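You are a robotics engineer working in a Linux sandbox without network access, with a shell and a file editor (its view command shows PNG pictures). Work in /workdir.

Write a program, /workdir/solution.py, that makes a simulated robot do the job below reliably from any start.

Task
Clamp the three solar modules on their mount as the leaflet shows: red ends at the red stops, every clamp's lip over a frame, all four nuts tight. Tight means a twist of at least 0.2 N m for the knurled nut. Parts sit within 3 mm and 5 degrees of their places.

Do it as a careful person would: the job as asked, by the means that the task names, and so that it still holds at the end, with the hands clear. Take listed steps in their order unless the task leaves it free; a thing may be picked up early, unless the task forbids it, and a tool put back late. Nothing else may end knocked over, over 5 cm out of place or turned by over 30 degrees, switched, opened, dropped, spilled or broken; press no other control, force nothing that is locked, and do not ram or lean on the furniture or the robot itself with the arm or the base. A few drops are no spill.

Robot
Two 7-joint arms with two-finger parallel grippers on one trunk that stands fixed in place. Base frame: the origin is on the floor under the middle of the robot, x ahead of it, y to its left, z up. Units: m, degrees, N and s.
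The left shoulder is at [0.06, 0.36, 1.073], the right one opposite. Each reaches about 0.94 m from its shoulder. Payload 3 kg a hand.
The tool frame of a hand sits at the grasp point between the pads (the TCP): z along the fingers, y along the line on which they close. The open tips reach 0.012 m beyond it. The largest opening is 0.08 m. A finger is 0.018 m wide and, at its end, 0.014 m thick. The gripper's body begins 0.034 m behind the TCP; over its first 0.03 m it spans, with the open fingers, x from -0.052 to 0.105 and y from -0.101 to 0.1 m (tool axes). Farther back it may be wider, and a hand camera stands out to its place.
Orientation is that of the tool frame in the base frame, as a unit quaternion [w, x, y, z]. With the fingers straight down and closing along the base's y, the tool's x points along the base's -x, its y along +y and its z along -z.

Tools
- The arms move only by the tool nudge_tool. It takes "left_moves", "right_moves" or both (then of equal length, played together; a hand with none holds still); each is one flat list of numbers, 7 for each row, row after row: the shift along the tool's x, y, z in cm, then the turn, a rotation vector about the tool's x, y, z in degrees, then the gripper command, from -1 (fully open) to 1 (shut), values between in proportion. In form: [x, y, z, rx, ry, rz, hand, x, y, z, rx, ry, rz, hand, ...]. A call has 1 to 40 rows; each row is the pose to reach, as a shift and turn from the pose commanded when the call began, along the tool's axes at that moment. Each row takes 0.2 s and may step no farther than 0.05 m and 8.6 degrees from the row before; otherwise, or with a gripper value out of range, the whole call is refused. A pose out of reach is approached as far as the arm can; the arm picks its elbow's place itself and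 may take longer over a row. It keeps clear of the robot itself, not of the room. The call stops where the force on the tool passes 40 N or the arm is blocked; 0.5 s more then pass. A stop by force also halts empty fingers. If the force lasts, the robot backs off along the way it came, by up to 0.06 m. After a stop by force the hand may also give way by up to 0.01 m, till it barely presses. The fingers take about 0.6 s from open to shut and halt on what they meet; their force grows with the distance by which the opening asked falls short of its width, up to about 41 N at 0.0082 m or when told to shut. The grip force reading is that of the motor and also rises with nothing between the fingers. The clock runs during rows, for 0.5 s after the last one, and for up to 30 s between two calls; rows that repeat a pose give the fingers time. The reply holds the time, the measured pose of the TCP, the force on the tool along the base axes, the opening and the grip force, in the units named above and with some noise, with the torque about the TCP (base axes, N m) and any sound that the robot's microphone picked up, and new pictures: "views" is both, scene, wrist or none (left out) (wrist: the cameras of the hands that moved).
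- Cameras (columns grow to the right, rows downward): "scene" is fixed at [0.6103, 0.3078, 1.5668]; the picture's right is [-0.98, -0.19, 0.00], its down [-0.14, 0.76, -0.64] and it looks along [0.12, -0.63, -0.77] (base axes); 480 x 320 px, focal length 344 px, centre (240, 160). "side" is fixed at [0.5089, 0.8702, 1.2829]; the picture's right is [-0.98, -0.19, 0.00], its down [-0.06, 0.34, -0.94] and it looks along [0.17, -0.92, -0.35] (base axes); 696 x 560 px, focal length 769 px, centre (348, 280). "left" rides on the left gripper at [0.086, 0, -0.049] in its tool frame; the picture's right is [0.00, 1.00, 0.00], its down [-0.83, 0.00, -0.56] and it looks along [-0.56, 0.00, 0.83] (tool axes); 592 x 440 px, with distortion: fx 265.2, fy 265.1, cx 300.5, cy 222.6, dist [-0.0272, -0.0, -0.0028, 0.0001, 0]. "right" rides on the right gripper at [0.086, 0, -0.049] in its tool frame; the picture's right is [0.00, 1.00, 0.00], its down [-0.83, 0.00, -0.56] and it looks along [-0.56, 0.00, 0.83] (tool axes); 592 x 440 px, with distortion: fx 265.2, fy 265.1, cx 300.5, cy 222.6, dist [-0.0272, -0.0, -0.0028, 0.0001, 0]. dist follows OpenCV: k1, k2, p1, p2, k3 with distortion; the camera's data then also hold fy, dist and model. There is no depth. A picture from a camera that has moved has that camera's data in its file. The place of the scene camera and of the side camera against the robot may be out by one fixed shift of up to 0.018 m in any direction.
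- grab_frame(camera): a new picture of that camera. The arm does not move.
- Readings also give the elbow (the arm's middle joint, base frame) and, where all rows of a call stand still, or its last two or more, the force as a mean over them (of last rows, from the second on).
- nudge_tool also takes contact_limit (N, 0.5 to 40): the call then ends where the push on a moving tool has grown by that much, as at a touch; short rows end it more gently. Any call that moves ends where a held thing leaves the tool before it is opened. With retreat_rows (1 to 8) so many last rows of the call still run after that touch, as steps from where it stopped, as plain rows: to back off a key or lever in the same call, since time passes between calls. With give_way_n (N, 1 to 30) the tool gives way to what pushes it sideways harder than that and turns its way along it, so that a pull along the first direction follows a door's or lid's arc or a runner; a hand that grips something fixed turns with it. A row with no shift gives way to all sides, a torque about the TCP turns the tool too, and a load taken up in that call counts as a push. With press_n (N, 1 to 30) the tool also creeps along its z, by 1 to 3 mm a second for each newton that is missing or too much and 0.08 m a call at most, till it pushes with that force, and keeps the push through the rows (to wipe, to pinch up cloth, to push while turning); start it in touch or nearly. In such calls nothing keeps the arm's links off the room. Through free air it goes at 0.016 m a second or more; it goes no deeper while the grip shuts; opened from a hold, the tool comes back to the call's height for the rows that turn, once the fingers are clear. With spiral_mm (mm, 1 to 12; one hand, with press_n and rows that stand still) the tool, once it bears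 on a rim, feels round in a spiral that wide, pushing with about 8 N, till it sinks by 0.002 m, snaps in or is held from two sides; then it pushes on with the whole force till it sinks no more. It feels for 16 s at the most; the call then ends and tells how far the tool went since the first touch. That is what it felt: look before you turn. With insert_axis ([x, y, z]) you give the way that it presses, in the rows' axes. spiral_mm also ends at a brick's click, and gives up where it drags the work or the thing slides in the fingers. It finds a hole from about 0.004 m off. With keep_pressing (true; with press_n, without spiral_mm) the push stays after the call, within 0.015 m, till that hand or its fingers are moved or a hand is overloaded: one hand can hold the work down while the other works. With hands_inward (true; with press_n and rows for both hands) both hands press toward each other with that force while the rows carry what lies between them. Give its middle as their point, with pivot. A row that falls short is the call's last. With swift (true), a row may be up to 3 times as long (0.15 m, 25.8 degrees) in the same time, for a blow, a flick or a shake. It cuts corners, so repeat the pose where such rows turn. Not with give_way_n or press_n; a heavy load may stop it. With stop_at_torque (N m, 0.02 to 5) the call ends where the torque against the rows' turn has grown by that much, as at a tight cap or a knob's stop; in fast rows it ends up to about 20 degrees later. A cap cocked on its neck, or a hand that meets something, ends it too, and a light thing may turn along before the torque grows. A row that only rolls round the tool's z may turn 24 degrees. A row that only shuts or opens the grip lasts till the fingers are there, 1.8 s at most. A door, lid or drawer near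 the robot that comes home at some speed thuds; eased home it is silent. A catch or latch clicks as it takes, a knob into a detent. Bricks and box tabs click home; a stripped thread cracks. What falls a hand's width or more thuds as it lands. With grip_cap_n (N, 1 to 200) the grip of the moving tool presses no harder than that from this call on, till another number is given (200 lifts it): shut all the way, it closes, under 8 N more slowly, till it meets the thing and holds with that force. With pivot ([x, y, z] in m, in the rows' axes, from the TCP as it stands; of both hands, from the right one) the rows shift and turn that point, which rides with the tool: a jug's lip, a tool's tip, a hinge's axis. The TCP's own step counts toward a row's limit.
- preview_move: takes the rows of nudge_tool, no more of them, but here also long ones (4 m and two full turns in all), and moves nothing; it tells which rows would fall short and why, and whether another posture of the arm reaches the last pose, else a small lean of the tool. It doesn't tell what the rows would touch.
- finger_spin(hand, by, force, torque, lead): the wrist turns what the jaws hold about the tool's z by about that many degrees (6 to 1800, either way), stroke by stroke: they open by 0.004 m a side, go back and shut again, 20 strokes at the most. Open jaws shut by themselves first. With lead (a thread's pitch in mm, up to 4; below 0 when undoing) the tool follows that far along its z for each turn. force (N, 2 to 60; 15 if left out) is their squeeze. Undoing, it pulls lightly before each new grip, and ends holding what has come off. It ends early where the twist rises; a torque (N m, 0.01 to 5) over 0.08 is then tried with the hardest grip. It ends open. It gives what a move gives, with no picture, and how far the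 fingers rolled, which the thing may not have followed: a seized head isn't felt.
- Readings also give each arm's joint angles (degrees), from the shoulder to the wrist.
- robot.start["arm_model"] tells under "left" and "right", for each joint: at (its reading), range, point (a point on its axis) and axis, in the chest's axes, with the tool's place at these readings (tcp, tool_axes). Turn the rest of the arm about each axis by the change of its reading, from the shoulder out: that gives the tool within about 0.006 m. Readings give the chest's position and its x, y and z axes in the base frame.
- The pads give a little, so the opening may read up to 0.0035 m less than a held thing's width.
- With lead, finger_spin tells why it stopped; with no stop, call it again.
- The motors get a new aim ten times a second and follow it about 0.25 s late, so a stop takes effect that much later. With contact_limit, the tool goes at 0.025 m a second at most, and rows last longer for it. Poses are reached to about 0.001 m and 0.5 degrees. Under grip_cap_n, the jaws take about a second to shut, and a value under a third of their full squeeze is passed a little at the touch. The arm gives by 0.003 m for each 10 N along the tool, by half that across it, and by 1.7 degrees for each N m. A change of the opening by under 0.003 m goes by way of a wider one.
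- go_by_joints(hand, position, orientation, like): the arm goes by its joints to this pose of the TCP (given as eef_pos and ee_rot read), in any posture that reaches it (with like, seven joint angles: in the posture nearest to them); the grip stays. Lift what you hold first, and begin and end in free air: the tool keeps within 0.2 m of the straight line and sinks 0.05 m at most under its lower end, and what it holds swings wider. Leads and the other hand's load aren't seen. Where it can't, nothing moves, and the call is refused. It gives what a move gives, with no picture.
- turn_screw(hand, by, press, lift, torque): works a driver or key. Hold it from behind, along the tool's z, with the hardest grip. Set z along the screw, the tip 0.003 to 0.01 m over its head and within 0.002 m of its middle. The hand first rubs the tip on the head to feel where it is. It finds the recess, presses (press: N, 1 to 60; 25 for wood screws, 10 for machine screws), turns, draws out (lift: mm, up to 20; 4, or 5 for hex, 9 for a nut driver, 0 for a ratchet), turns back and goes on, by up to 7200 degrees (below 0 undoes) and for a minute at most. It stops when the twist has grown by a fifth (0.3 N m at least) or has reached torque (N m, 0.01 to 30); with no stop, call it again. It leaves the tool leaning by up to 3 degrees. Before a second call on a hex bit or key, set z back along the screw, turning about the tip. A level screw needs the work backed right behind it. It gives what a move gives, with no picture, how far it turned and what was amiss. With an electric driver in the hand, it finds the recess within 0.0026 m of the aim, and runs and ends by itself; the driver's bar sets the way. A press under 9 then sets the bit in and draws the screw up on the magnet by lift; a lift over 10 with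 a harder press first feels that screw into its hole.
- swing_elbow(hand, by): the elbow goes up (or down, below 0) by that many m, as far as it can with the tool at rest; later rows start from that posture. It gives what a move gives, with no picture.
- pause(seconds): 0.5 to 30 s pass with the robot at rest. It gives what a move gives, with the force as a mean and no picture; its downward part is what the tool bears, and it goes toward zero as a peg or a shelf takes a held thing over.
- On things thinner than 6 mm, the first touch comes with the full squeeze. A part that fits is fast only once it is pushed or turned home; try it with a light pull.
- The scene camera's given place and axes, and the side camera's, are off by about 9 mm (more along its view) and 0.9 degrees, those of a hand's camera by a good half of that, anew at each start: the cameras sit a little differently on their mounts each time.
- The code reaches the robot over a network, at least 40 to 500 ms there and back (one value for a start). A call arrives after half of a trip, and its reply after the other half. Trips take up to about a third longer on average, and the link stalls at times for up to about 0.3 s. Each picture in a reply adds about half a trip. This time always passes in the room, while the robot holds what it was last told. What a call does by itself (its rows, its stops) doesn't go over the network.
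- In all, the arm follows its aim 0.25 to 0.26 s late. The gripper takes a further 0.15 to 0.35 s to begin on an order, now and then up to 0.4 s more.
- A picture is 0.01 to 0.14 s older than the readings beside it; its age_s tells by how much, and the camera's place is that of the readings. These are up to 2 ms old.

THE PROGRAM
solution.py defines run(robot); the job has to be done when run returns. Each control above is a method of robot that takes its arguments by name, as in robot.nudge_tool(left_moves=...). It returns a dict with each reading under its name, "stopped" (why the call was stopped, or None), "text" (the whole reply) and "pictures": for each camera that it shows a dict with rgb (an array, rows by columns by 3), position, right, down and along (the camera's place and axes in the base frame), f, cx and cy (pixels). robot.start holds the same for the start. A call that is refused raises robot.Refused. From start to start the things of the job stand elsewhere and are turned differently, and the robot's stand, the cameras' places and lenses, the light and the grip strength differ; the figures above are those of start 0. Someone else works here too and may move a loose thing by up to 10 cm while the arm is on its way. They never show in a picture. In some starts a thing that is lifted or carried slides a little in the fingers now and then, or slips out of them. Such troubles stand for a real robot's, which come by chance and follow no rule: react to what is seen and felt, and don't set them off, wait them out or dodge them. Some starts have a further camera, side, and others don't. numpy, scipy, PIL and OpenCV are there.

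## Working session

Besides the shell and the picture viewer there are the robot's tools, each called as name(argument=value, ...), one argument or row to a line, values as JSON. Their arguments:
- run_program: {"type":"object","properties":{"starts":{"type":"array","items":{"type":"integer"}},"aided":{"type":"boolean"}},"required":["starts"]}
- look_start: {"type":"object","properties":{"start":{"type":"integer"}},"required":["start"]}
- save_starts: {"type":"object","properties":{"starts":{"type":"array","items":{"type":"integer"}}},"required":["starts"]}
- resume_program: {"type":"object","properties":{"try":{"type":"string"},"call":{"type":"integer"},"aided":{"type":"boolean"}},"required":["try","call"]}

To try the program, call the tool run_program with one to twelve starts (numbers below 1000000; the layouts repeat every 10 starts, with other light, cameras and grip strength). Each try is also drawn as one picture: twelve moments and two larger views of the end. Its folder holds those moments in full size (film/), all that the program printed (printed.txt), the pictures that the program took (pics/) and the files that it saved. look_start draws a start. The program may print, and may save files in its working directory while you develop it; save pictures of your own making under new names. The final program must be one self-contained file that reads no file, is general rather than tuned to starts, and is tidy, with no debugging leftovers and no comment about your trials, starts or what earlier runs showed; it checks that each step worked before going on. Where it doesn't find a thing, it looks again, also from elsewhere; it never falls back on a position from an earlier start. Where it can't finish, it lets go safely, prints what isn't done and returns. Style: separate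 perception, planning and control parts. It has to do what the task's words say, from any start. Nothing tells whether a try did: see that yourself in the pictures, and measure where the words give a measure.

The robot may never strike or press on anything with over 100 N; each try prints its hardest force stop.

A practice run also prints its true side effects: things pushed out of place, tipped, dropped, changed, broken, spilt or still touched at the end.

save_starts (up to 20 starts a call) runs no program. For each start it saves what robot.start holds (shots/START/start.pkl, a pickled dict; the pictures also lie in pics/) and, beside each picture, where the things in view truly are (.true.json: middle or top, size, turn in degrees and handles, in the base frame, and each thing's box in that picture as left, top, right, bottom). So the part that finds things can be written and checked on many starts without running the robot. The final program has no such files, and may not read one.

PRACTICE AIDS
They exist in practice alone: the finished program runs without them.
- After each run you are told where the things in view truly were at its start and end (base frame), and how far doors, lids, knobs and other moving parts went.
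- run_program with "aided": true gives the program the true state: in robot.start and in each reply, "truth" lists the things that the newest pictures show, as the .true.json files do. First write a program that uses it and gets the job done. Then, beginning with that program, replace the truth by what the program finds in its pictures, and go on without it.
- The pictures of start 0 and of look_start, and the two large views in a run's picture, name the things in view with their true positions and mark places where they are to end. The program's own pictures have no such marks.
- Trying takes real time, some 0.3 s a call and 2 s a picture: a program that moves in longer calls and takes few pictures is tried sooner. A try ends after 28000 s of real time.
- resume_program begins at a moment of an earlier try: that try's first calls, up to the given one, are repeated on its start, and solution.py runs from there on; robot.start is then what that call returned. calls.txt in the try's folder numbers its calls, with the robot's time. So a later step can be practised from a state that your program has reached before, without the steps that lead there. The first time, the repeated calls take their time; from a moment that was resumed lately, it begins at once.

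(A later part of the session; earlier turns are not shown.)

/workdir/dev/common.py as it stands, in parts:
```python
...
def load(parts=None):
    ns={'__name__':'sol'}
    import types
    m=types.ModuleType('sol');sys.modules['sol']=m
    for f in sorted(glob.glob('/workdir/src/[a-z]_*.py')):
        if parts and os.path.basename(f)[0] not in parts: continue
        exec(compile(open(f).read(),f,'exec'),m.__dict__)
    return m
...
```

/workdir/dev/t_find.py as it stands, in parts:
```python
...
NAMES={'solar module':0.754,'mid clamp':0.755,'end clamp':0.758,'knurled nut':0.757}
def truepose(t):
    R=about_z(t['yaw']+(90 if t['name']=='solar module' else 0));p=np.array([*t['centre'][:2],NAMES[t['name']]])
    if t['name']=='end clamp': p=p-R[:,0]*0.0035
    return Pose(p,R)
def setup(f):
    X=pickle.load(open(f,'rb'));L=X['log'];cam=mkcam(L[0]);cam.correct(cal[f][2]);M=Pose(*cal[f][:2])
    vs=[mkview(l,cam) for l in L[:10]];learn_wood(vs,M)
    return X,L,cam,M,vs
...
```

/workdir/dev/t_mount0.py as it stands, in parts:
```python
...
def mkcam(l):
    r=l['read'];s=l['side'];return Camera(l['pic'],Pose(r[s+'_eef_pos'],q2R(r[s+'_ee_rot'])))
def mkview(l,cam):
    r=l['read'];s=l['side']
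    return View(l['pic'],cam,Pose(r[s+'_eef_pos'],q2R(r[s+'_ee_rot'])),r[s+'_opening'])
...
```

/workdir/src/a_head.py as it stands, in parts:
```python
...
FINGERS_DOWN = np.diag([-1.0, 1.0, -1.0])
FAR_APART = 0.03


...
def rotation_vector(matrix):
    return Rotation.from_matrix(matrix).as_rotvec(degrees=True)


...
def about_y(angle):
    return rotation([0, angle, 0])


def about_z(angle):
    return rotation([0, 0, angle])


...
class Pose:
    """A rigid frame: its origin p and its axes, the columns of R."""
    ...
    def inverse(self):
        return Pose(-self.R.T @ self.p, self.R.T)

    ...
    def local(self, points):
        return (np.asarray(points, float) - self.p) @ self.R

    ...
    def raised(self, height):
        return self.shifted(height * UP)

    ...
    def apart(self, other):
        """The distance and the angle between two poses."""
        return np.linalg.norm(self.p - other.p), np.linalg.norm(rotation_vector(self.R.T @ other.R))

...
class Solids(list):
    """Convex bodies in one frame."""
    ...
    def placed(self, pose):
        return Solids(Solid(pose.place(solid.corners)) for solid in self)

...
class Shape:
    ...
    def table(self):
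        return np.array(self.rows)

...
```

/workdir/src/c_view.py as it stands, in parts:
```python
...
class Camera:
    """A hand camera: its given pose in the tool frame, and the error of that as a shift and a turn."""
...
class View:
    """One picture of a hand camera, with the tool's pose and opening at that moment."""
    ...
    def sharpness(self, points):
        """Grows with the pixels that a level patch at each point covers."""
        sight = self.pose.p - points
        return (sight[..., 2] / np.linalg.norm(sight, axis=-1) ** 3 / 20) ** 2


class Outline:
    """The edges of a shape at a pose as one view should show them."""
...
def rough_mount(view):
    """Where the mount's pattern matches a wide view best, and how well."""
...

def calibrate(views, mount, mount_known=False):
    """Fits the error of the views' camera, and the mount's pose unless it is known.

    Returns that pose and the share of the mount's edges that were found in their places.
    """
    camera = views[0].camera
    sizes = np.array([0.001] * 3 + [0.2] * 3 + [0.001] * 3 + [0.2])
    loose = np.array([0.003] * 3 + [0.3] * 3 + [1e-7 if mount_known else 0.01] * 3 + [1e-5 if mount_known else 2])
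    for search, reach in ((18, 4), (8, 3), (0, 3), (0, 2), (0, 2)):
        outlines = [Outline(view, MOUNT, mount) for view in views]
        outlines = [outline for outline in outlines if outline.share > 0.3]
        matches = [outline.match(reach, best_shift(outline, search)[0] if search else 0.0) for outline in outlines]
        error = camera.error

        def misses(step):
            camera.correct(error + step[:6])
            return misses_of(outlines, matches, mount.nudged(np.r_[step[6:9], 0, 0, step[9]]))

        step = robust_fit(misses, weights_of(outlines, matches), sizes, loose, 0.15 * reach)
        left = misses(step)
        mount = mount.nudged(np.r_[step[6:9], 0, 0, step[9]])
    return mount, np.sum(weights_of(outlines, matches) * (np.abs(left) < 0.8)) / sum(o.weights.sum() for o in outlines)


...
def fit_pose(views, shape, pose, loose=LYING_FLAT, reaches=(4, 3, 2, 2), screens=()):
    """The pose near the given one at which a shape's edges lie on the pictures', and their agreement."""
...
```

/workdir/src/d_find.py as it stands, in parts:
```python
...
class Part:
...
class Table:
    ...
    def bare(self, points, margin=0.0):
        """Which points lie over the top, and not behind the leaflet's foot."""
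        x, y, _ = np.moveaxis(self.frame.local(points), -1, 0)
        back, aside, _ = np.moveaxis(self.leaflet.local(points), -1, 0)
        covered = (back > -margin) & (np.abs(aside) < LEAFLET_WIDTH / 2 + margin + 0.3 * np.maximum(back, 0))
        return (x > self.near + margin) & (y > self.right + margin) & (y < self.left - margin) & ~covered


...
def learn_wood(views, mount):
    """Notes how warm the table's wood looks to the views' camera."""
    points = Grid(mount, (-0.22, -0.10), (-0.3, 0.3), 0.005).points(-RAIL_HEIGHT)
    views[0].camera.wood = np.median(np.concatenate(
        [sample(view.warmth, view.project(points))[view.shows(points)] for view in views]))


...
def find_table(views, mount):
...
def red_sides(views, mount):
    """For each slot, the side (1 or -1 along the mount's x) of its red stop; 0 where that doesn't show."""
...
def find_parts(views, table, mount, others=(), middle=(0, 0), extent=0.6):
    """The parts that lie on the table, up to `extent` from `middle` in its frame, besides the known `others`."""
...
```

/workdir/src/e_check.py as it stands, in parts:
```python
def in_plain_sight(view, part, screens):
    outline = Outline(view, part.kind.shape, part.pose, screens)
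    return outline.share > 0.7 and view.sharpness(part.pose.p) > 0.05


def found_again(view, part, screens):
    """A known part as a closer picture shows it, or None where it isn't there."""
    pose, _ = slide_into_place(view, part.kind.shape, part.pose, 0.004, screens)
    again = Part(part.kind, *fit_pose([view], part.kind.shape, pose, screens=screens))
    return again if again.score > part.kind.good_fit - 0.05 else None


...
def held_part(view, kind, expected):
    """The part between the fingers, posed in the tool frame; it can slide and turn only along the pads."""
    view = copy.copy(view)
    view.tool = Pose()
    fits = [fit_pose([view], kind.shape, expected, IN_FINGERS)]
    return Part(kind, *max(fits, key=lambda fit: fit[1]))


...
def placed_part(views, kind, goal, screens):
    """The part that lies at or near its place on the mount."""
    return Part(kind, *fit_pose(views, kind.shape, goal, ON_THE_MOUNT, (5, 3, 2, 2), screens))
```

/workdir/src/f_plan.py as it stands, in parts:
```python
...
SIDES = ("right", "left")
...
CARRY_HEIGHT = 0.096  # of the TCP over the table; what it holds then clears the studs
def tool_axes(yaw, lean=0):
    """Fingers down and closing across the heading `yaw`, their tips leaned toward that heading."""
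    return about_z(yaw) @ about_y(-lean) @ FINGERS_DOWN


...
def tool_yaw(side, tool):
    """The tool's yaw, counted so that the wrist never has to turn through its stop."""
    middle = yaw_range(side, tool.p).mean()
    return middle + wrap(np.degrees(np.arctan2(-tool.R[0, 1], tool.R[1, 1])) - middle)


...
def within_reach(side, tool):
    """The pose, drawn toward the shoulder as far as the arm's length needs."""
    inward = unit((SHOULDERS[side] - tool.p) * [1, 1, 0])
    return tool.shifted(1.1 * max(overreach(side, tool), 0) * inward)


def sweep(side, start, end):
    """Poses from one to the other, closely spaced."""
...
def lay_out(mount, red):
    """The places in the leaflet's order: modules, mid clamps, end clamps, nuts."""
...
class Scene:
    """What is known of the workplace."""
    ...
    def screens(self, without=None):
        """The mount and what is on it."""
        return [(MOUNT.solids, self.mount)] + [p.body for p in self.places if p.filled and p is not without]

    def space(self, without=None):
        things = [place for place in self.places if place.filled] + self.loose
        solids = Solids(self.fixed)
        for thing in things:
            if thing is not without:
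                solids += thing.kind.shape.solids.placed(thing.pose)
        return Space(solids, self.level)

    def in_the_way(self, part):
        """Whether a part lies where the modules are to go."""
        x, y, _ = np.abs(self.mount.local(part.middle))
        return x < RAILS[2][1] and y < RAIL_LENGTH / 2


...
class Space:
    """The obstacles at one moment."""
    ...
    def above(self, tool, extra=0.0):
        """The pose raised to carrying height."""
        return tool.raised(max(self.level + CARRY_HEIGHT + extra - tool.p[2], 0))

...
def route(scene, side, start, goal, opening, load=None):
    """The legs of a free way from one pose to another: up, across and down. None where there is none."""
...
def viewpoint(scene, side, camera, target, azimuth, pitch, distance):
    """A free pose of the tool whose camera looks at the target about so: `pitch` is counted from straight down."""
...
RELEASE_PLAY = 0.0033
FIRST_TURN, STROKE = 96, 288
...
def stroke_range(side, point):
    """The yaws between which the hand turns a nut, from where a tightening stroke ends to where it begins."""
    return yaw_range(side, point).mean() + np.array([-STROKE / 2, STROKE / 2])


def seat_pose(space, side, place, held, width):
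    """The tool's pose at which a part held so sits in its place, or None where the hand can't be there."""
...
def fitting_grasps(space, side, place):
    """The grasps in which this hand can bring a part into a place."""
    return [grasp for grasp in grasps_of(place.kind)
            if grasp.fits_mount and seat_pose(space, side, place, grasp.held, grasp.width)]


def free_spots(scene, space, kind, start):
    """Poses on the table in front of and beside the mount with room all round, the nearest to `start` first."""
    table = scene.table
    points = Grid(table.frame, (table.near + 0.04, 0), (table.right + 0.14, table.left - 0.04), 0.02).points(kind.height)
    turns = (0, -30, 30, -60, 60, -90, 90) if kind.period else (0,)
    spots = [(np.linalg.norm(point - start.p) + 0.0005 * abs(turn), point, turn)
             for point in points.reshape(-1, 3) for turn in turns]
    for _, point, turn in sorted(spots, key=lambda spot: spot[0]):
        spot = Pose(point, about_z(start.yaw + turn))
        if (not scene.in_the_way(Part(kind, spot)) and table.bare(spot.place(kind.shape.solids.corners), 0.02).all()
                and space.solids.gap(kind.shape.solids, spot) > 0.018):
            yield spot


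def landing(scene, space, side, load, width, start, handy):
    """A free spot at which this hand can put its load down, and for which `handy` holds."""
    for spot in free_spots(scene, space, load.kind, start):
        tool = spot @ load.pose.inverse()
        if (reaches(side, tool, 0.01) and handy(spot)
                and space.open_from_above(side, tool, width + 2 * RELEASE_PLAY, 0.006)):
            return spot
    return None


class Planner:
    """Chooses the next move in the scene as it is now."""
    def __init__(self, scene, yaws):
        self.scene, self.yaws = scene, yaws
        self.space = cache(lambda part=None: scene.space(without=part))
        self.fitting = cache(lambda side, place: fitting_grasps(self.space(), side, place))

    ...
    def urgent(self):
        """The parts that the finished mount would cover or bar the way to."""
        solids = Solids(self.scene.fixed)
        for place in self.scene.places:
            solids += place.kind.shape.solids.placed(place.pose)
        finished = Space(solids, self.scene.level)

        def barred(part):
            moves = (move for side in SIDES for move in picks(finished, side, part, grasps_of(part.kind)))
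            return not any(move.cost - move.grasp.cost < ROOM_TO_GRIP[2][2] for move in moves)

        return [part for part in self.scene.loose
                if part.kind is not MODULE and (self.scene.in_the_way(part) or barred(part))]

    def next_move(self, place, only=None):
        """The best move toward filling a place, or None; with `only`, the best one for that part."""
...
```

```bash
cd /workdir && python - <<'EOF'
s=open('src/a_head.py').read()
s=s.replace("FAR_APART = 0.03\n","FAR_APART = 0.04\n")
open('src/a_head.py','w').write(s)
s=open('src/f_plan.py').read()
old=s[s.index("    for _, point, turn in sorted(spots"):s.index("def landing")]
s=s.replace(old,'''    cramped = []
    for _, point, turn in sorted(spots, key=lambda spot: spot[0]):
        spot = Pose(point, about_z(start.yaw + turn))
        if not scene.in_the_way(Part(kind, spot)) and table.bare(spot.place(kind.shape.solids.corners), 0.02).all():
            gap = space.solids.gap(kind.shape.solids, spot)
            if gap > (0.02 if kind is MODULE else 0.036):
                yield spot
            elif gap > 0.012:
                cramped.append(spot)
    yield from cramped


''')
old=s[s.index("    def space(self, without=None):"):s.index("    def in_the_way")]
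s=s.replace(old,'''    def space_with(self, things):
        solids = Solids(self.fixed)
        for thing in things:
            solids += thing.kind.shape.solids.placed(thing.pose)
        return Space(solids, self.level)

    @property
    def filled(self):
        return [place for place in self.places if place.filled]

    def space(self, without=None):
        return self.space_with(self.filled + [part for part in self.loose if part is not without])

''')
s=s.replace("[p.body for p in self.places if p.filled and p is not without]","[place.body for place in self.filled if place is not without]")
s=s.replace("        self.fitting = cache(lambda side, place: fitting_grasps(self.space(), side, place))","        self.fitting = cache(lambda side, place: fitting_grasps(scene.space_with(scene.filled), side, place))")
s=s.replace('''        solids = Solids(self.scene.fixed)
        for place in self.scene.places:
            solids += place.kind.shape.solids.placed(place.pose)
        finished = Space(solids, self.scene.level)
''','''        finished = self.scene.space_with(self.scene.places)
''')
open('src/f_plan.py','w').write(s)
s=open('src/c_view.py').read()
s=s.replace("def calibrate(views, mount, mount_known=False):","def calibrate(views, mount, mount_known=False, screens=()):")
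s=s.replace("outlines = [Outline(view, MOUNT, mount) for view in views]\n        outlines = [outline for outline in outlines if outline.share > 0.3]","outlines = [Outline(view, MOUNT, mount, screens) for view in views]\n        outlines = [outline for outline in outlines if outline.share > 0.2]\n        if not outlines:\n            return mount, 0.0")
open('src/c_view.py','w').write(s)
EOF
cat > src/g_arm.py <<'EOF'


# ============================================================================
# Control
# ============================================================================

class Setback(Exception):
    """A step has not worked."""


class Link:
    """The robot and its newest reading."""

    def __init__(self, robot):
        self.robot, self.reading = robot, robot.start

    def nudge(self, **arguments):
        try:
            self.reading = self.robot.nudge_tool(**arguments)
        except self.robot.Refused as refusal:
            raise Setback(f"the robot refused a move: {refusal}") from refusal
        return self.reading["stopped"]


def grip_for(opening):
    return float(np.clip(1 - 2 * opening / WIDEST_OPENING, -1, 1))


SHUT = 1.0
MOST_ROWS, ROW_TURN, ROW_ROLL = 40, 7.5, 24
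LIGHT_TOUCH = 6


class Arm:
    """One arm with its gripper and camera. `load` is the part it holds, posed in the tool frame."""

    def __init__(self, link, side):
        self.link, self.side = link, side
        self.grip = grip_for(self.opening)
        self.camera = Camera(link.reading["pictures"][side], self.pose)
        self.load, self.load_width = None, 0.0

    def read(self, name):
        return self.link.reading[f"{self.side}_{name}"]

    @property
    def pose(self):
        return Pose(self.read("eef_pos"), Rotation.from_quat(np.roll(self.read("ee_rot"), -1)).as_matrix())

    @property
    def opening(self):
        return self.read("opening")

    @property
    def yaw(self):
        return tool_yaw(self.side, self.pose)

    def row(self, shift=(0, 0, 0), turn=(0, 0, 0)):
        return [*(100 * np.asarray(shift)), *turn, self.grip]

    def play(self, rows, **options):
        """Runs rows and tells whether they were stopped; a load that is lost on the way is a setback."""
        stopped = self.link.nudge(**{f"{self.side}_moves": [float(value) for row in rows for value in row]}, **options)
        if self.load and self.opening < 0.4 * self.load_width:
            name, self.load = self.load.kind.name, None
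            raise Setback(f"a {name} slipped out of the fingers")
        return stopped

    def follow(self, poses, step=0.035, **options):
        """Goes through the poses and comes to rest; tells whether it was stopped."""
        poses = list(poses)
        while poses:
            origin, last, rows = self.pose.inverse(), np.zeros(6), []
            while poses and len(rows) < MOST_ROWS - 2:
                ahead = origin @ poses[0]
                way = np.r_[ahead.p, rotation_vector(ahead.R)] - last
                if rows and np.linalg.norm((last + way)[3:]) > 165:
                    break
                count = int(max(np.linalg.norm(way[:3]) / step, np.linalg.norm(way[3:]) / ROW_TURN)) + 1
                last = last + way / count
                rows.append(self.row(last[:3], last[3:]))
                if count == 1:
                    poses.pop(0)
            stopped = self.play(rows + 2 * rows[-1:], **options)
            if stopped:
                return stopped
        return None

    def go(self, poses, step=0.035, **options):
        stopped = self.follow(poses, step, **options)
        if stopped:
            raise Setback(f"the {self.side} arm was stopped: {stopped}")

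    def feel_to(self, pose, step=0.005):
        """Goes slowly, no farther than to a touch; tells whether there was one."""
        return bool(self.follow([pose], step, contact_limit=LIGHT_TOUCH))

    def settle(self, pose):
        """Takes out what is left of the way to a pose in free air."""
        for _ in range(4):
            distance, angle = self.pose.apart(pose)
            if (distance < 0.0004 and angle < 0.3) or self.feel_to(pose):
                return

    def rise(self, height):
        """Lifts the hand straight up, gently at first."""
        start = self.pose
        if height > 0.002:
            self.go([within_reach(self.side, start.raised(height * share)) for share in (0.06, 0.2, 0.4, 0.7, 1)])

    def look(self):
        self.play([self.row()], views="wrist")
        return View(self.link.reading["pictures"][self.side], self.camera, self.pose, self.opening)

    def set_grip(self, grip):
        self.grip = grip
        self.play(3 * [self.row()])

    def let_go(self):
        self.load = None
        self.set_grip(grip_for(self.load_width + 2 * RELEASE_PLAY))

    def wiggle_down(self):
        """Presses lightly and feels round for the way in."""
        self.play(2 * [self.row()], press_n=5, spiral_mm=3, insert_axis=[float(v) for v in -self.pose.R[2]])

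    def roll_rows(self, start, end, advance=0.0, step=ROW_ROLL):
        count = max(int(np.ceil(abs(end - start) / step - 1e-9)), 1)
        return [self.row((0, 0, advance), (0, 0, angle)) for angle in np.linspace(start, end, count + 1)[1:]]


def lower_into_seat(arm, seat, tolerance):
    """Lowers a held part until it rests, feeling round where it catches; tells whether it came home."""
    arm.feel_to(seat.raised(-0.002), step=0.003)
    for _ in range(2):
        if arm.pose.p[2] - seat.p[2] > tolerance:
            arm.wiggle_down()
    return abs(arm.pose.p[2] - seat.p[2]) <= tolerance


THREAD_LEAD = 0.001
THREAD_LENGTH = 0.0062  # a nut set on its stud stands this far over its seat
AROUND_NUT, ON_NUT = grip_for(0.033), grip_for(0.022)
SEATED_TWIST, TIGHT_TWIST = 0.1, 0.25


def new_grip_rows(arm, back, grip, advance=0.0):
    """Rows that open, roll back and close on the nut again."""
    arm.grip = AROUND_NUT
    rows = [arm.row()] + arm.roll_rows(0, -back) + [arm.row((0, 0, advance), (0, 0, -back))]
    arm.grip = grip
    return rows + [arm.row((0, 0, advance), (0, 0, -back))]


def run_nut_down(arm, stud):
    """Spins the nut, stroke by stroke, until it meets the clamp or has had more turns than that takes."""
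    end, start = stroke_range(arm.side, stud)
    arm.load = None
    arm.play(arm.roll_rows(0, arm.yaw - end), stop_at_torque=SEATED_TWIST)
    arm.set_grip(AROUND_NUT)
    arm.settle(Pose(np.r_[stud[:2], arm.pose.p[2]], tool_axes(arm.yaw)))
    advance = THREAD_LEAD * STROKE / 360
    for _ in range(int(THREAD_LENGTH / advance) + 3):
        back = start - arm.yaw
        rows = new_grip_rows(arm, back, ON_NUT, advance)
        if arm.play(rows + arm.roll_rows(-back, STROKE - back, advance), stop_at_torque=SEATED_TWIST):
            return


def tighten_nut(arm, stud):
    """Twists the nut with the full grip; tells whether the wrist felt it tight."""
    end, start = stroke_range(arm.side, stud)
    for _ in range(3):
        back = max(end + 200 - arm.yaw, 0)
        rows = new_grip_rows(arm, back, SHUT)
        arm.play(rows + 3 * rows[-1:])
        arm.play(arm.roll_rows(0, 48, step=12))
        twists = []
        for _ in range(22):
            arm.play(arm.roll_rows(0, 6, step=3))
            twists.append(arm.read("moment")[2])
            if np.sum(np.array(twists[-7:]) > TIGHT_TWIST) >= 3:
                return True
    return False
EOF
cat > src/h_job.py <<'EOF'


PARKED = {"left": Pose([0.42, 0.33, 1.10], FINGERS_DOWN), "right": Pose([0.45, -0.42, 1.05], FINGERS_DOWN)}
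OVERVIEWS = [Pose([0.60, -0.27, 1.02], FINGERS_DOWN), Pose([0.62, -0.10, 1.04], tool_axes(10)),
             Pose([0.55, -0.35, 1.08], tool_axes(0, 12))]

# Looks: the target's x and y in the mount's frame, then azimuth, pitch and distance of the camera.
MOUNT_LOOKS = {"right": [(0, 0, 65, 34, 0.21), (0, 0, 0, 26, 0.19), (0, 0, -65, 34, 0.21)],
               "left": [(-0.03, 0.07, -40, 44, 0.25), (-0.03, 0.11, -90, 40, 0.25), (-0.03, 0.1, -5, 40, 0.25)]}
RIGHT_LOOKS = [(-0.13, -0.25, -10, 20, 0.26), (0.02, -0.26, -10, 28, 0.26)]
LEFT_LOOKS = [(-0.13, 0, 0, 15, 0.24), (-0.13, 0.23, 15, 22, 0.26), (0.02, 0.24, 25, 42, 0.27), (0, 0, 0, 55, 0.22)]
SURVEY = RIGHT_LOOKS + MOUNT_LOOKS["right"] + LEFT_LOOKS

MOST_SETBACKS, MOST_MOVES = 12, 60
IN_PLACE = 0.0026, 4.3


class Job:
    def __init__(self, robot):
        link = Link(robot)
        self.arms = {side: Arm(link, side) for side in SIDES}
        self.arm = self.arms["right"]
        self.scene = None

    # ---- moving about

    def travel(self, goal, opening=None):
        arm = self.arm
        legs = route(self.scene, arm.side, arm.pose, goal, max(arm.opening, opening or 0), arm.load)
        if legs is None:
            raise Setback(f"the {arm.side} hand found no free way")
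        if opening:
            arm.grip = grip_for(opening)
        path = []
        for leg in legs:
            distance, angle = leg[-1].apart(path[-1] if path else arm.pose)
            if distance > 0.002 or angle > 1:
                path += leg + leg[-1:]
        arm.go(path[:-1])

    def rise(self):
        self.arm.rise(self.scene.level + CARRY_HEIGHT - self.arm.pose.p[2])

    def park(self):
        self.travel(PARKED[self.arm.side], WIDEST_OPENING)

    def use(self, side):
        """Makes this arm the working one, with the other out of the way."""
        if side != self.arm.side:
            self.park()
            self.arm = self.arms[side]
        if self.arm.camera.wood is None:
            views = self.tour(MOUNT_LOOKS[side])
            if calibrate(views, self.scene.mount, True, self.scene.screens()[1:])[1] < 0.4:
                raise Setback(f"the {side} camera doesn't show the mount clearly")
            learn_wood(views, self.scene.mount)

    # ---- looking

    def tour(self, looks, swing=0):
        views = []
        for x, y, azimuth, pitch, distance in looks:
            target = self.scene.mount.place([x, y, -RAIL_HEIGHT * (abs(y) > 0.15 or abs(x) > 0.1)])
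            tool = viewpoint(self.scene, self.arm.side, self.arm.camera, target, azimuth + swing, pitch, distance)
            if tool:
                self.travel(tool, WIDEST_OPENING)
                views.append(self.arm.look())
        return views

    def get_to_know_the_workplace(self):
        left, arm = self.arms["left"], self.arm
        left.go(sweep("left", left.pose, PARKED["left"]))
        for swing, overview in zip((0, 15, -15), OVERVIEWS):
            arm.go(sweep("right", arm.pose, overview))
            first = arm.look()
            mount, score = rough_mount(first)
            if score < 0.4:
                continue
            learn_wood([first], mount)
            self.scene = Scene(mount, find_table([first], mount))
            views = [first] + self.tour(SURVEY, swing)
            mount, share = calibrate(views, mount)
            red = red_sides(views, mount)
            if share > 0.5 and all(red):
                learn_wood(views, mount)
                self.scene = Scene(mount, find_table(views, mount))
                self.scene.places = lay_out(mount, red)
                self.scene.loose = find_parts(views, self.scene.table, mount)
                return
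        raise Setback("the mount was not found")

    def search(self, swing):
        """Looks over the whole table again."""
        self.use("right")
        scene = self.scene
        scene.loose = find_parts(self.tour(SURVEY, swing), scene.table, scene.mount, scene.filled)

    def look_around(self, point, target=None):
        """Brings the loose parts near a point up to date from where the hand is."""
        scene, arm = self.scene, self.arm
        view = arm.look()
        held = [Part(arm.load.kind, arm.pose @ arm.load.pose)] if arm.load else []
        screens = scene.screens() + [part.body for part in held]
        for part in list(scene.loose):
            if part is target or in_plain_sight(view, part, screens):
                again = found_again(view, part, screens)
                if again is None:
                    scene.loose.remove(part)
                elif part is target:
                    part.pose = again.pose
        scene.loose += find_parts([view], scene.table, scene.mount, scene.loose + scene.filled + held,
                                  scene.table.frame.local(point), 0.15)
        return view

    def misfit(self, views, place):
        """What is wrong with the part in a place, or None."""
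        part = placed_part(views, place.kind, place.pose, self.scene.screens(without=place))
        error = place.pose.inverse() @ part.pose
        turn = error.tilt if place.kind is NUT else np.linalg.norm(rotation_vector(error.R))
        if part.score < 0.3:
            return "is not to be seen in its place"
        if np.linalg.norm(error.p) > IN_PLACE[0] or turn > IN_PLACE[1]:
            return f"lies {1000 * np.linalg.norm(error.p):.0f} mm and {turn:.0f} degrees off its place"
        return None

    # ---- handling the parts

    def planner(self):
        return Planner(self.scene, {side: arm.yaw for side, arm in self.arms.items()})

    def close_in(self, move, place):
        """Hovers over a part and looks; gives the move as it is best then, or None where the part has gone."""
        for _ in range(3):
            self.use(move.side)
            self.travel(self.scene.space().above(move.tool), move.opening)
            self.look_around(move.part.pose.p, move.part)
            if move.part not in self.scene.loose:
                return None
            move = self.planner().next_move(place, only=move.part)
            if move is None:
                return None
            distance, angle = self.arm.pose.apart(self.scene.space().above(move.tool))
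            if move.side == self.arm.side and distance < 0.025 and angle < 20:
                break
        self.use(move.side)
        self.travel(self.scene.space().above(move.tool), move.opening)
        return move

    def pick(self, move):
        arm, tool, kind = self.arm, move.tool, move.part.kind
        arm.feel_to(tool.raised(0.035))
        arm.settle(tool.raised(0.035))
        arm.feel_to(tool)
        if arm.pose.p[2] - tool.p[2] > kind.grip_depth - 0.0035:
            raise Setback(f"the fingers met something on their way to a {kind.name}")
        arm.set_grip(SHUT)
        self.scene.loose.remove(move.part)
        arm.load_width = arm.opening
        if abs(arm.opening - move.grasp.width) > 0.005:
            raise Setback(f"the fingers did not close on a {kind.name}")
        miss = arm.pose.inverse() @ tool
        arm.load = Part(kind, Pose(miss.p * [1, 0, 1], about_y(rotation_vector(miss.R)[1])) @ move.grasp.held)
        self.check_hold(arm.look())
        self.rise()

    def check_hold(self, view):
        held_part(view, self.arm.load.kind, self.arm.load.pose)

    def set_down(self, spot):
        arm, scene = self.arm, self.scene
        kind = arm.load.kind
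        self.travel(scene.space().above(spot @ arm.load.pose.inverse()))
        self.check_hold(self.look_around(spot.p))
        tool = spot @ arm.load.pose.inverse()
        arm.feel_to(tool.raised(0.008))
        arm.feel_to(tool.raised(-0.008), step=0.002)
        scene.loose.append(Part(kind, spot))
        arm.let_go()
        self.rise()

    def fit(self, place):
        """Brings the held part into its place."""
        arm, scene, kind = self.arm, self.scene, place.kind
        space = scene.space_with(scene.filled)
        seat = seat_pose(space, arm.side, place, arm.load.pose, arm.load_width)
        if seat is None:
            raise Setback(f"the hand can't bring this {kind.name} to its place")
        self.travel(space.above(seat))
        self.check_hold(arm.look())
        first_touch = BLOCK_HEIGHT if kind is MODULE else STUD_HEIGHT - scene.mount.local(place.pose.p)[2] + kind.height
        arm.feel_to(seat.raised(first_touch + 0.005))
        arm.settle(seat.raised(first_touch + 0.005))
        if not lower_into_seat(arm, seat.raised(THREAD_LENGTH * (kind is NUT)), 0.0016 if kind is MODULE else 0.0035):
            raise Setback(f"{place.name} did not go home")
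        if kind is NUT:
            run_nut_down(arm, place.pose.p)
            tight = tighten_nut(arm, place.pose.p)
            arm.set_grip(AROUND_NUT)
        else:
            arm.let_go()
        place.filled = True
        self.rise()
        fault = self.misfit([arm.look()], place)
        if fault:
            print(place.name, fault)

    def step_toward(self, place):
        move = self.planner().next_move(place)
        if move is None:
            raise Setback(f"no {place.kind.name} was found within reach")
        move = self.close_in(move, place)
        if move:
            self.pick(move)
            if move.spot:
                self.set_down(move.spot)
            else:
                self.fit(place)

    def free_the_hand(self):
        """Puts down what the hand holds and lifts it clear."""
        arm = self.arm
        if arm.load:
            self.rise()
            spot = landing(self.scene, self.scene.space(), arm.side, arm.load, arm.load_width,
                           arm.pose @ arm.load.pose, lambda spot: True)
            self.set_down(spot)
        elif arm.grip > grip_for(arm.opening + 0.001):
            arm.let_go()
        self.rise()

    # ---- the whole job

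    def do(self):
        self.get_to_know_the_workplace()
        setbacks = 0
        for _ in range(MOST_MOVES):
            place = next((place for place in self.scene.places if not place.filled), None)
            if place is None:
                break
            try:
                self.step_toward(place)
            except Setback as setback:
                print(setback)
                setbacks += 1
                if setbacks > 3:
                    raise
                self.free_the_hand()
                self.search(15 * (-1) ** setbacks)
        self.use("right")
        views = self.tour(MOUNT_LOOKS["right"])
        for place in self.scene.places:
            fault = self.misfit(views, place)
            if fault:
                print(place.name, fault)
        self.park()


def run(robot):
    job = Job(robot)
    try:
        job.do()
    except Setback as setback:
        print("Not finished:", setback)
EOF
cat > dev/recorder.py <<'EOF'


# ---------------- development only ----------------
import pickle as _pk, time as _tm, traceback as _tb
_LOG, _TR = [], open('trace.txt', 'w')
_STATE = dict(link=None, truth={})
def _t(*a):
    print('%4d %6.1f' % (len(_LOG), _STATE['link'].reading['clock'] if _STATE['link'] else 0), *a, file=_TR, flush=True)
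def _r(v, n=1): return np.round(np.asarray(v, float), n).tolist()
def _pose(P): return '%s yaw %.1f tilt %.1f' % (_r(P.p, 4), P.yaw, P.tilt)
class _Rec:
    def __init__(s, robot): s.r = robot; s.start = robot.start; s.Refused = robot.Refused; _LOG.append(({}, s.pack(robot.start)))
    def pack(s, rep):
        rep = dict(rep); rep.pop('text', None)
        rep['pictures'] = {k: dict(v, rgb=cv2.imencode('.png', np.asarray(v['rgb'], np.uint8))[1]) for k, v in (rep.get('pictures') or {}).items()}
        return rep
    def nudge_tool(s, **kw):
        rep = s.r.nudge_tool(**kw); _LOG.append((kw, s.pack(rep)))
        side = 'left' if 'left_moves' in kw else 'right'
        odd = [k for k in rep if 'reach' in k or 'sound' in k or 'heard' in k]
        if rep['stopped'] or odd or 'press_n' in kw:
            _t('   call', {k: v for k, v in kw.items() if 'moves' not in k}, rep[side + '_eef_pos'], 'F', rep[side + '_ft_force'], 'o', rep[side + '_opening'], (rep['stopped'] or '')[:110], [(k, rep[k]) for k in odd])
        return rep
def _wrap(owner, name, show):
    f = owner[name] if isinstance(owner, dict) else getattr(owner, name)
    def g(*a, **k):
        t0 = _tm.process_time(); out = f(*a, **k)
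        try:
            s = show(out, *a, **k)
            if s: _t(name, s, '(%.1fs)' % (_tm.process_time() - t0) if _tm.process_time() - t0 > 2 else '')
        except Exception as e: _t(name, 'trace error', repr(e))
        return out
    owner.__setitem__(name, g) if isinstance(owner, dict) else setattr(owner, name, g)
def _move(m): return m and '%s %s %s -> tool yaw %.0f lean %.0f skew %d off %.0f open %.0f cost %.0f %s' % (m.side, m.part.kind.name, _pose(m.part.pose), tool_yaw(m.side, m.tool), 180 - m.tool.tilt, m.grasp.skew, m.grasp.tool.p[0] * 1000, m.opening * 1000, m.cost, 'RELAY ' + _pose(m.spot) if m.spot else '')
def _err(E): return '%s mm %s deg' % (_r(E.p * 1000), _r(rotation_vector(E.R)))
_G = globals(); _EV = []
_wrap(_G, 'calibrate', lambda o, views, *a, **k: '%s share %.2f error %s' % (_pose(o[0]), o[1], _r(views[0].camera.error * ([1000] * 3 + [1] * 3), 2)))
_wrap(_G, 'rough_mount', lambda o, *a: '%s %.2f' % (_pose(o[0]), o[1]))
_wrap(_G, 'find_table', lambda o, *a: '%s leaflet %s' % (_r([o.near, o.right, o.left], 3), _pose(o.leaflet)))
_wrap(_G, 'find_parts', lambda o, *a, **k: o and '; '.join('%s %s %.0f/%.0f %.2f' % (p.kind.name[:3], _r(p.pose.p, 3), p.pose.yaw, p.pose.tilt, p.score) for p in o))
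_wrap(_G, 'found_again', lambda o, v, part, *a: None if o and o.pose.apart(part.pose)[0] < 0.002 else '%s %s -> %s' % (part.kind.name, _pose(part.pose), o and _pose(o.pose)))
def _held(o, view, kind, expected, *a):
    _EV.append(('held', len(_LOG) - 1, kind.name, expected.p, expected.R, view.camera.error))
    return '%s %.2f %s' % (kind.name, o.score, _err(Pose(o.pose.p - expected.p, o.pose.R @ expected.R.T)))
_wrap(_G, 'held_part', _held)
def _placed(o, views, kind, goal, *a):
    _EV.append(('placed', len(_LOG) - 1, kind.name, goal.p, goal.R, views[0].camera.error))
    return '%s %.2f %s' % (kind.name, o.score, _err(Pose(o.pose.p - goal.p, o.pose.R @ goal.R.T)))
_wrap(_G, 'placed_part', _placed)
_wrap(Planner, 'next_move', lambda o, s, place, only=None: '%s%s: %s' % (place.name, ' (again)' if only else '', _move(o)))
_wrap(_G, 'lower_into_seat', lambda o, arm, seat, *a, **k: '%s off %s' % (o, _r((arm.pose.p - seat.p) * 1000)))
_wrap(_G, 'run_nut_down', lambda o, arm, stud: 'off %s yaw %.0f' % (_r((arm.pose.p - stud) * 1000), arm.yaw))
def _tight(o, arm, stud):
    M = []
    for kw, rep in _LOG[::-1]:
        if len(kw.get(arm.side + '_moves', [])) != 14: break
        M.append(rep[arm.side + '_moment'][2])
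    _STATE.setdefault('tw', []).append(sorted(M)[-2] if len(M) > 1 else None)
    return '%s grip %s %s' % (o, arm.read('finger_force'), M[::-1])
_wrap(_G, 'tighten_nut', _tight)
_wrap(Job, 'pick', lambda o, job, move: 'width %.4f force %s held %s' % (job.arm.load_width, job.arm.read('finger_force'), _r((job.arm.load.pose.p - move.grasp.held.p) * 1000)))
_init = Link.__init__
def _linit(s, robot): _init(s, robot); _STATE['link'] = s
Link.__init__ = _linit
_print = print
def print(*a, **k):
    if 'file' not in k: _t('PRINT', *a)
    _print(*a, **k)
_jinit = Job.__init__
def _ji(s, robot): _jinit(s, robot); _STATE['job'] = s
Job.__init__ = _ji
_run = run
def run(robot):
    try: _run(_Rec(robot))
    except Exception: print(_tb.format_exc()[-900:])
    finally:
        sc = _STATE['job'].scene
        _pk.dump(dict(log=_LOG, events=_EV, errors={s: a.camera.error for s, a in _STATE['job'].arms.items()},
                      world=sc and (sc.mount.p, sc.mount.R, sc.table.near, sc.table.right, sc.table.left, sc.table.leaflet.p, sc.table.leaflet.R)), open('log.pkl', 'wb'))
        print('end', _STATE['link'].reading['clock'], 'twists', _STATE.get('tw'))
EOF
cat > dev/build.sh <<'EOF'
#!/bin/bash
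cd /workdir; cat src/[a-z]_*.py > solution.py
if [ "$1" != final ]; then cat dev/recorder.py >> solution.py; fi
python -m py_compile solution.py && rm -rf __pycache__ && wc -l solution.py
EOF
chmod +x dev/build.sh; dev/build.sh
cat > dev/t_left.py <<'EOF'
from t_find import *
for f in LOGS:
    X,L,cam,M,vs=setup(f)
    m0,s0=rough_mount(mkview(L[0],mkcam(L[0])));v0=mkview(L[0],mkcam(L[0]));learn_wood([v0],m0);tb=find_table([v0],m0)
    c2=mkcam(L[0]);m1,s1=calibrate([mkview(l,c2) for l in L[:10]],m0)
    c=mkcam(L[-1]);lv=[mkview(l,c) for l in L[-3:]];_,sh=calibrate(lv,M,True)
    e=[]
    for t in X['truth']:
        if t['name'] in NAMES and t['centre'][1]>-0.1:
            P=truepose(t);k={k.name:k for k in KINDS}[t['name']]
            for v in lv:
                if Outline(v,k.shape,P).share>0.9 and v.sharpness(P.p)>0.1: e.append(np.linalg.norm((fit_pose([v],k.shape,P)[0].p-P.p)[:2])*1000)
    print(f[-15:-8],(m0.p-M.p).round(3),np.round([tb.near,tb.right,tb.left],3),tb.leaflet.p[:2].round(2),round(tb.leaflet.yaw),'|',((m1.p-M.p)*1000).round(1),round(s1,2),'| L',round(sh,2),(c.error*([1000]*3+[1]*3)).round(1),np.round(np.max(e),1) if e else None)
EOF
python dev/t_left.py
```

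```text
1832 solution.py
_start0 [-0.008 -0.004 -0.   ] [-0.28  -0.46   0.344] [ 0.91 -0.15] -4 | [-0. -0.  0.] 0.92 | L 0.92 [ -3.4   1.2 -11.8   0.    0.1  -0.3] 0.8
_start1 [0.002 0.002 0.001] [-0.276 -0.456  0.344] [ 0.94 -0.27] -7 | [-0.  -0.1  0.2] 0.9 | L 0.75 [ 0.1  2.7 -2.3  0.3  0.3 -0.4] 3.2
_start8 [0.    0.002 0.001] [-0.28  -0.452  0.352] [ 0.97 -0.14] 0 | [ 0.1 -0.   0.1] 0.88 | L 0.9 [-4.1 -2.2  0.9 -0.3 -0.4 -0.1] 1.6
_start2 [-0.004 -0.002  0.   ] [-0.28  -0.46   0.348] [ 0.92 -0.32] -6 | [ 0.  -0.1  0.1] 0.89 | L 0.85 [-2.  -1.8  3.2  0.5  0.3 -0.1] 1.1
start21 [-0.004  0.     0.001] [-0.284 -0.468  0.352] [ 0.94 -0.27] -7 | [0.1 0.  0.1] 0.89 | L 0.83 [-0.1 -2.4  3.5  0.3  0.1 -0.2] 1.2
_start3 [-0.004  0.002  0.001] [-0.284 -0.464  0.352] [ 0.92 -0.09] 0 | [-0.   0.   0.2] 0.9 | L 0.81 [ 5.8 -0.4 -0.6  0.2 -0.1 -0. ] 3.2
start30 [ 0.004 -0.006  0.   ] [-0.276 -0.456  0.34 ] [ 0.92 -0.15] -2 | [0.  0.  0.1] 0.92 | L 0.92 [-6.   1.3  0.8 -0.3  0.1 -0.1] 0.3
_start4 [0.008 0.    0.   ] [-0.284 -0.468  0.352] [ 0.93 -0.15] 0 | [-0.  -0.   0.1] 0.89 | L 0.88 [-5.  -1.8  6.8 -0.3 -0.1 -0.3] 0.6
start46 [0. 0. 0.] [-0.276 -0.452  0.348] [ 0.96 -0.18] 0 | [ 0.   0.2 -0. ] 0.91 | L 0.89 [-2.   5.  -1.1 -0.3  0.2 -0.1] 0.8
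_start5 [ 0.     0.006 -0.   ] [-0.28  -0.46   0.348] [ 0.94 -0.29] -12 | [-0.  -0.1 -0.3] 0.92 | L 0.85 [ 5.3  0.8 -4.9 -0.1 -0.  -0.5] 1.0
start58 [-0.004 -0.006  0.001] [-0.28  -0.472  0.344] [ 0.97 -0.13] 3 | [-0.  -0.   0.2] 0.88 | L 0.94 [ 0.9  4.1 -4.1 -0.5  0.5  0.3] 1.0
_start6 [ 0.    -0.002  0.   ] [-0.276 -0.452  0.344] [ 0.96 -0.18] 0 | [-0.  -0.1  0.1] 0.85 | L 0.92 [-0.9 -2.   0.3 -0.4  0.3  0.4] 0.7
start69 [ 0.006 -0.002 -0.013] [-0.284 -0.468  0.356] [ 0.96 -0.33] 3 | [-0.  -0.1 -0.2] 0.93 | L 0.9 [-0.5 -2.9 -7.3 -0.3  0.5  0.1] 1.3
_start7 [ 0.004 -0.002  0.   ] [-0.284 -0.464  0.352] [ 0.92 -0.22] 3 | [ 0.  -0.   0.1] 0.9 | L 0.91 [-4.7  0.5 -0.6 -0.2  0.2 -0.4] 0.5
_start9 [ 0.006  0.002 -0.012] [-0.288 -0.46   0.36 ] [ 0.95 -0.32] 0 | [0.  0.  0.1] 0.92 | L 0.87 [-2.4 -5.3  2.5  0.2  0.2 -0.4] 1.0
```

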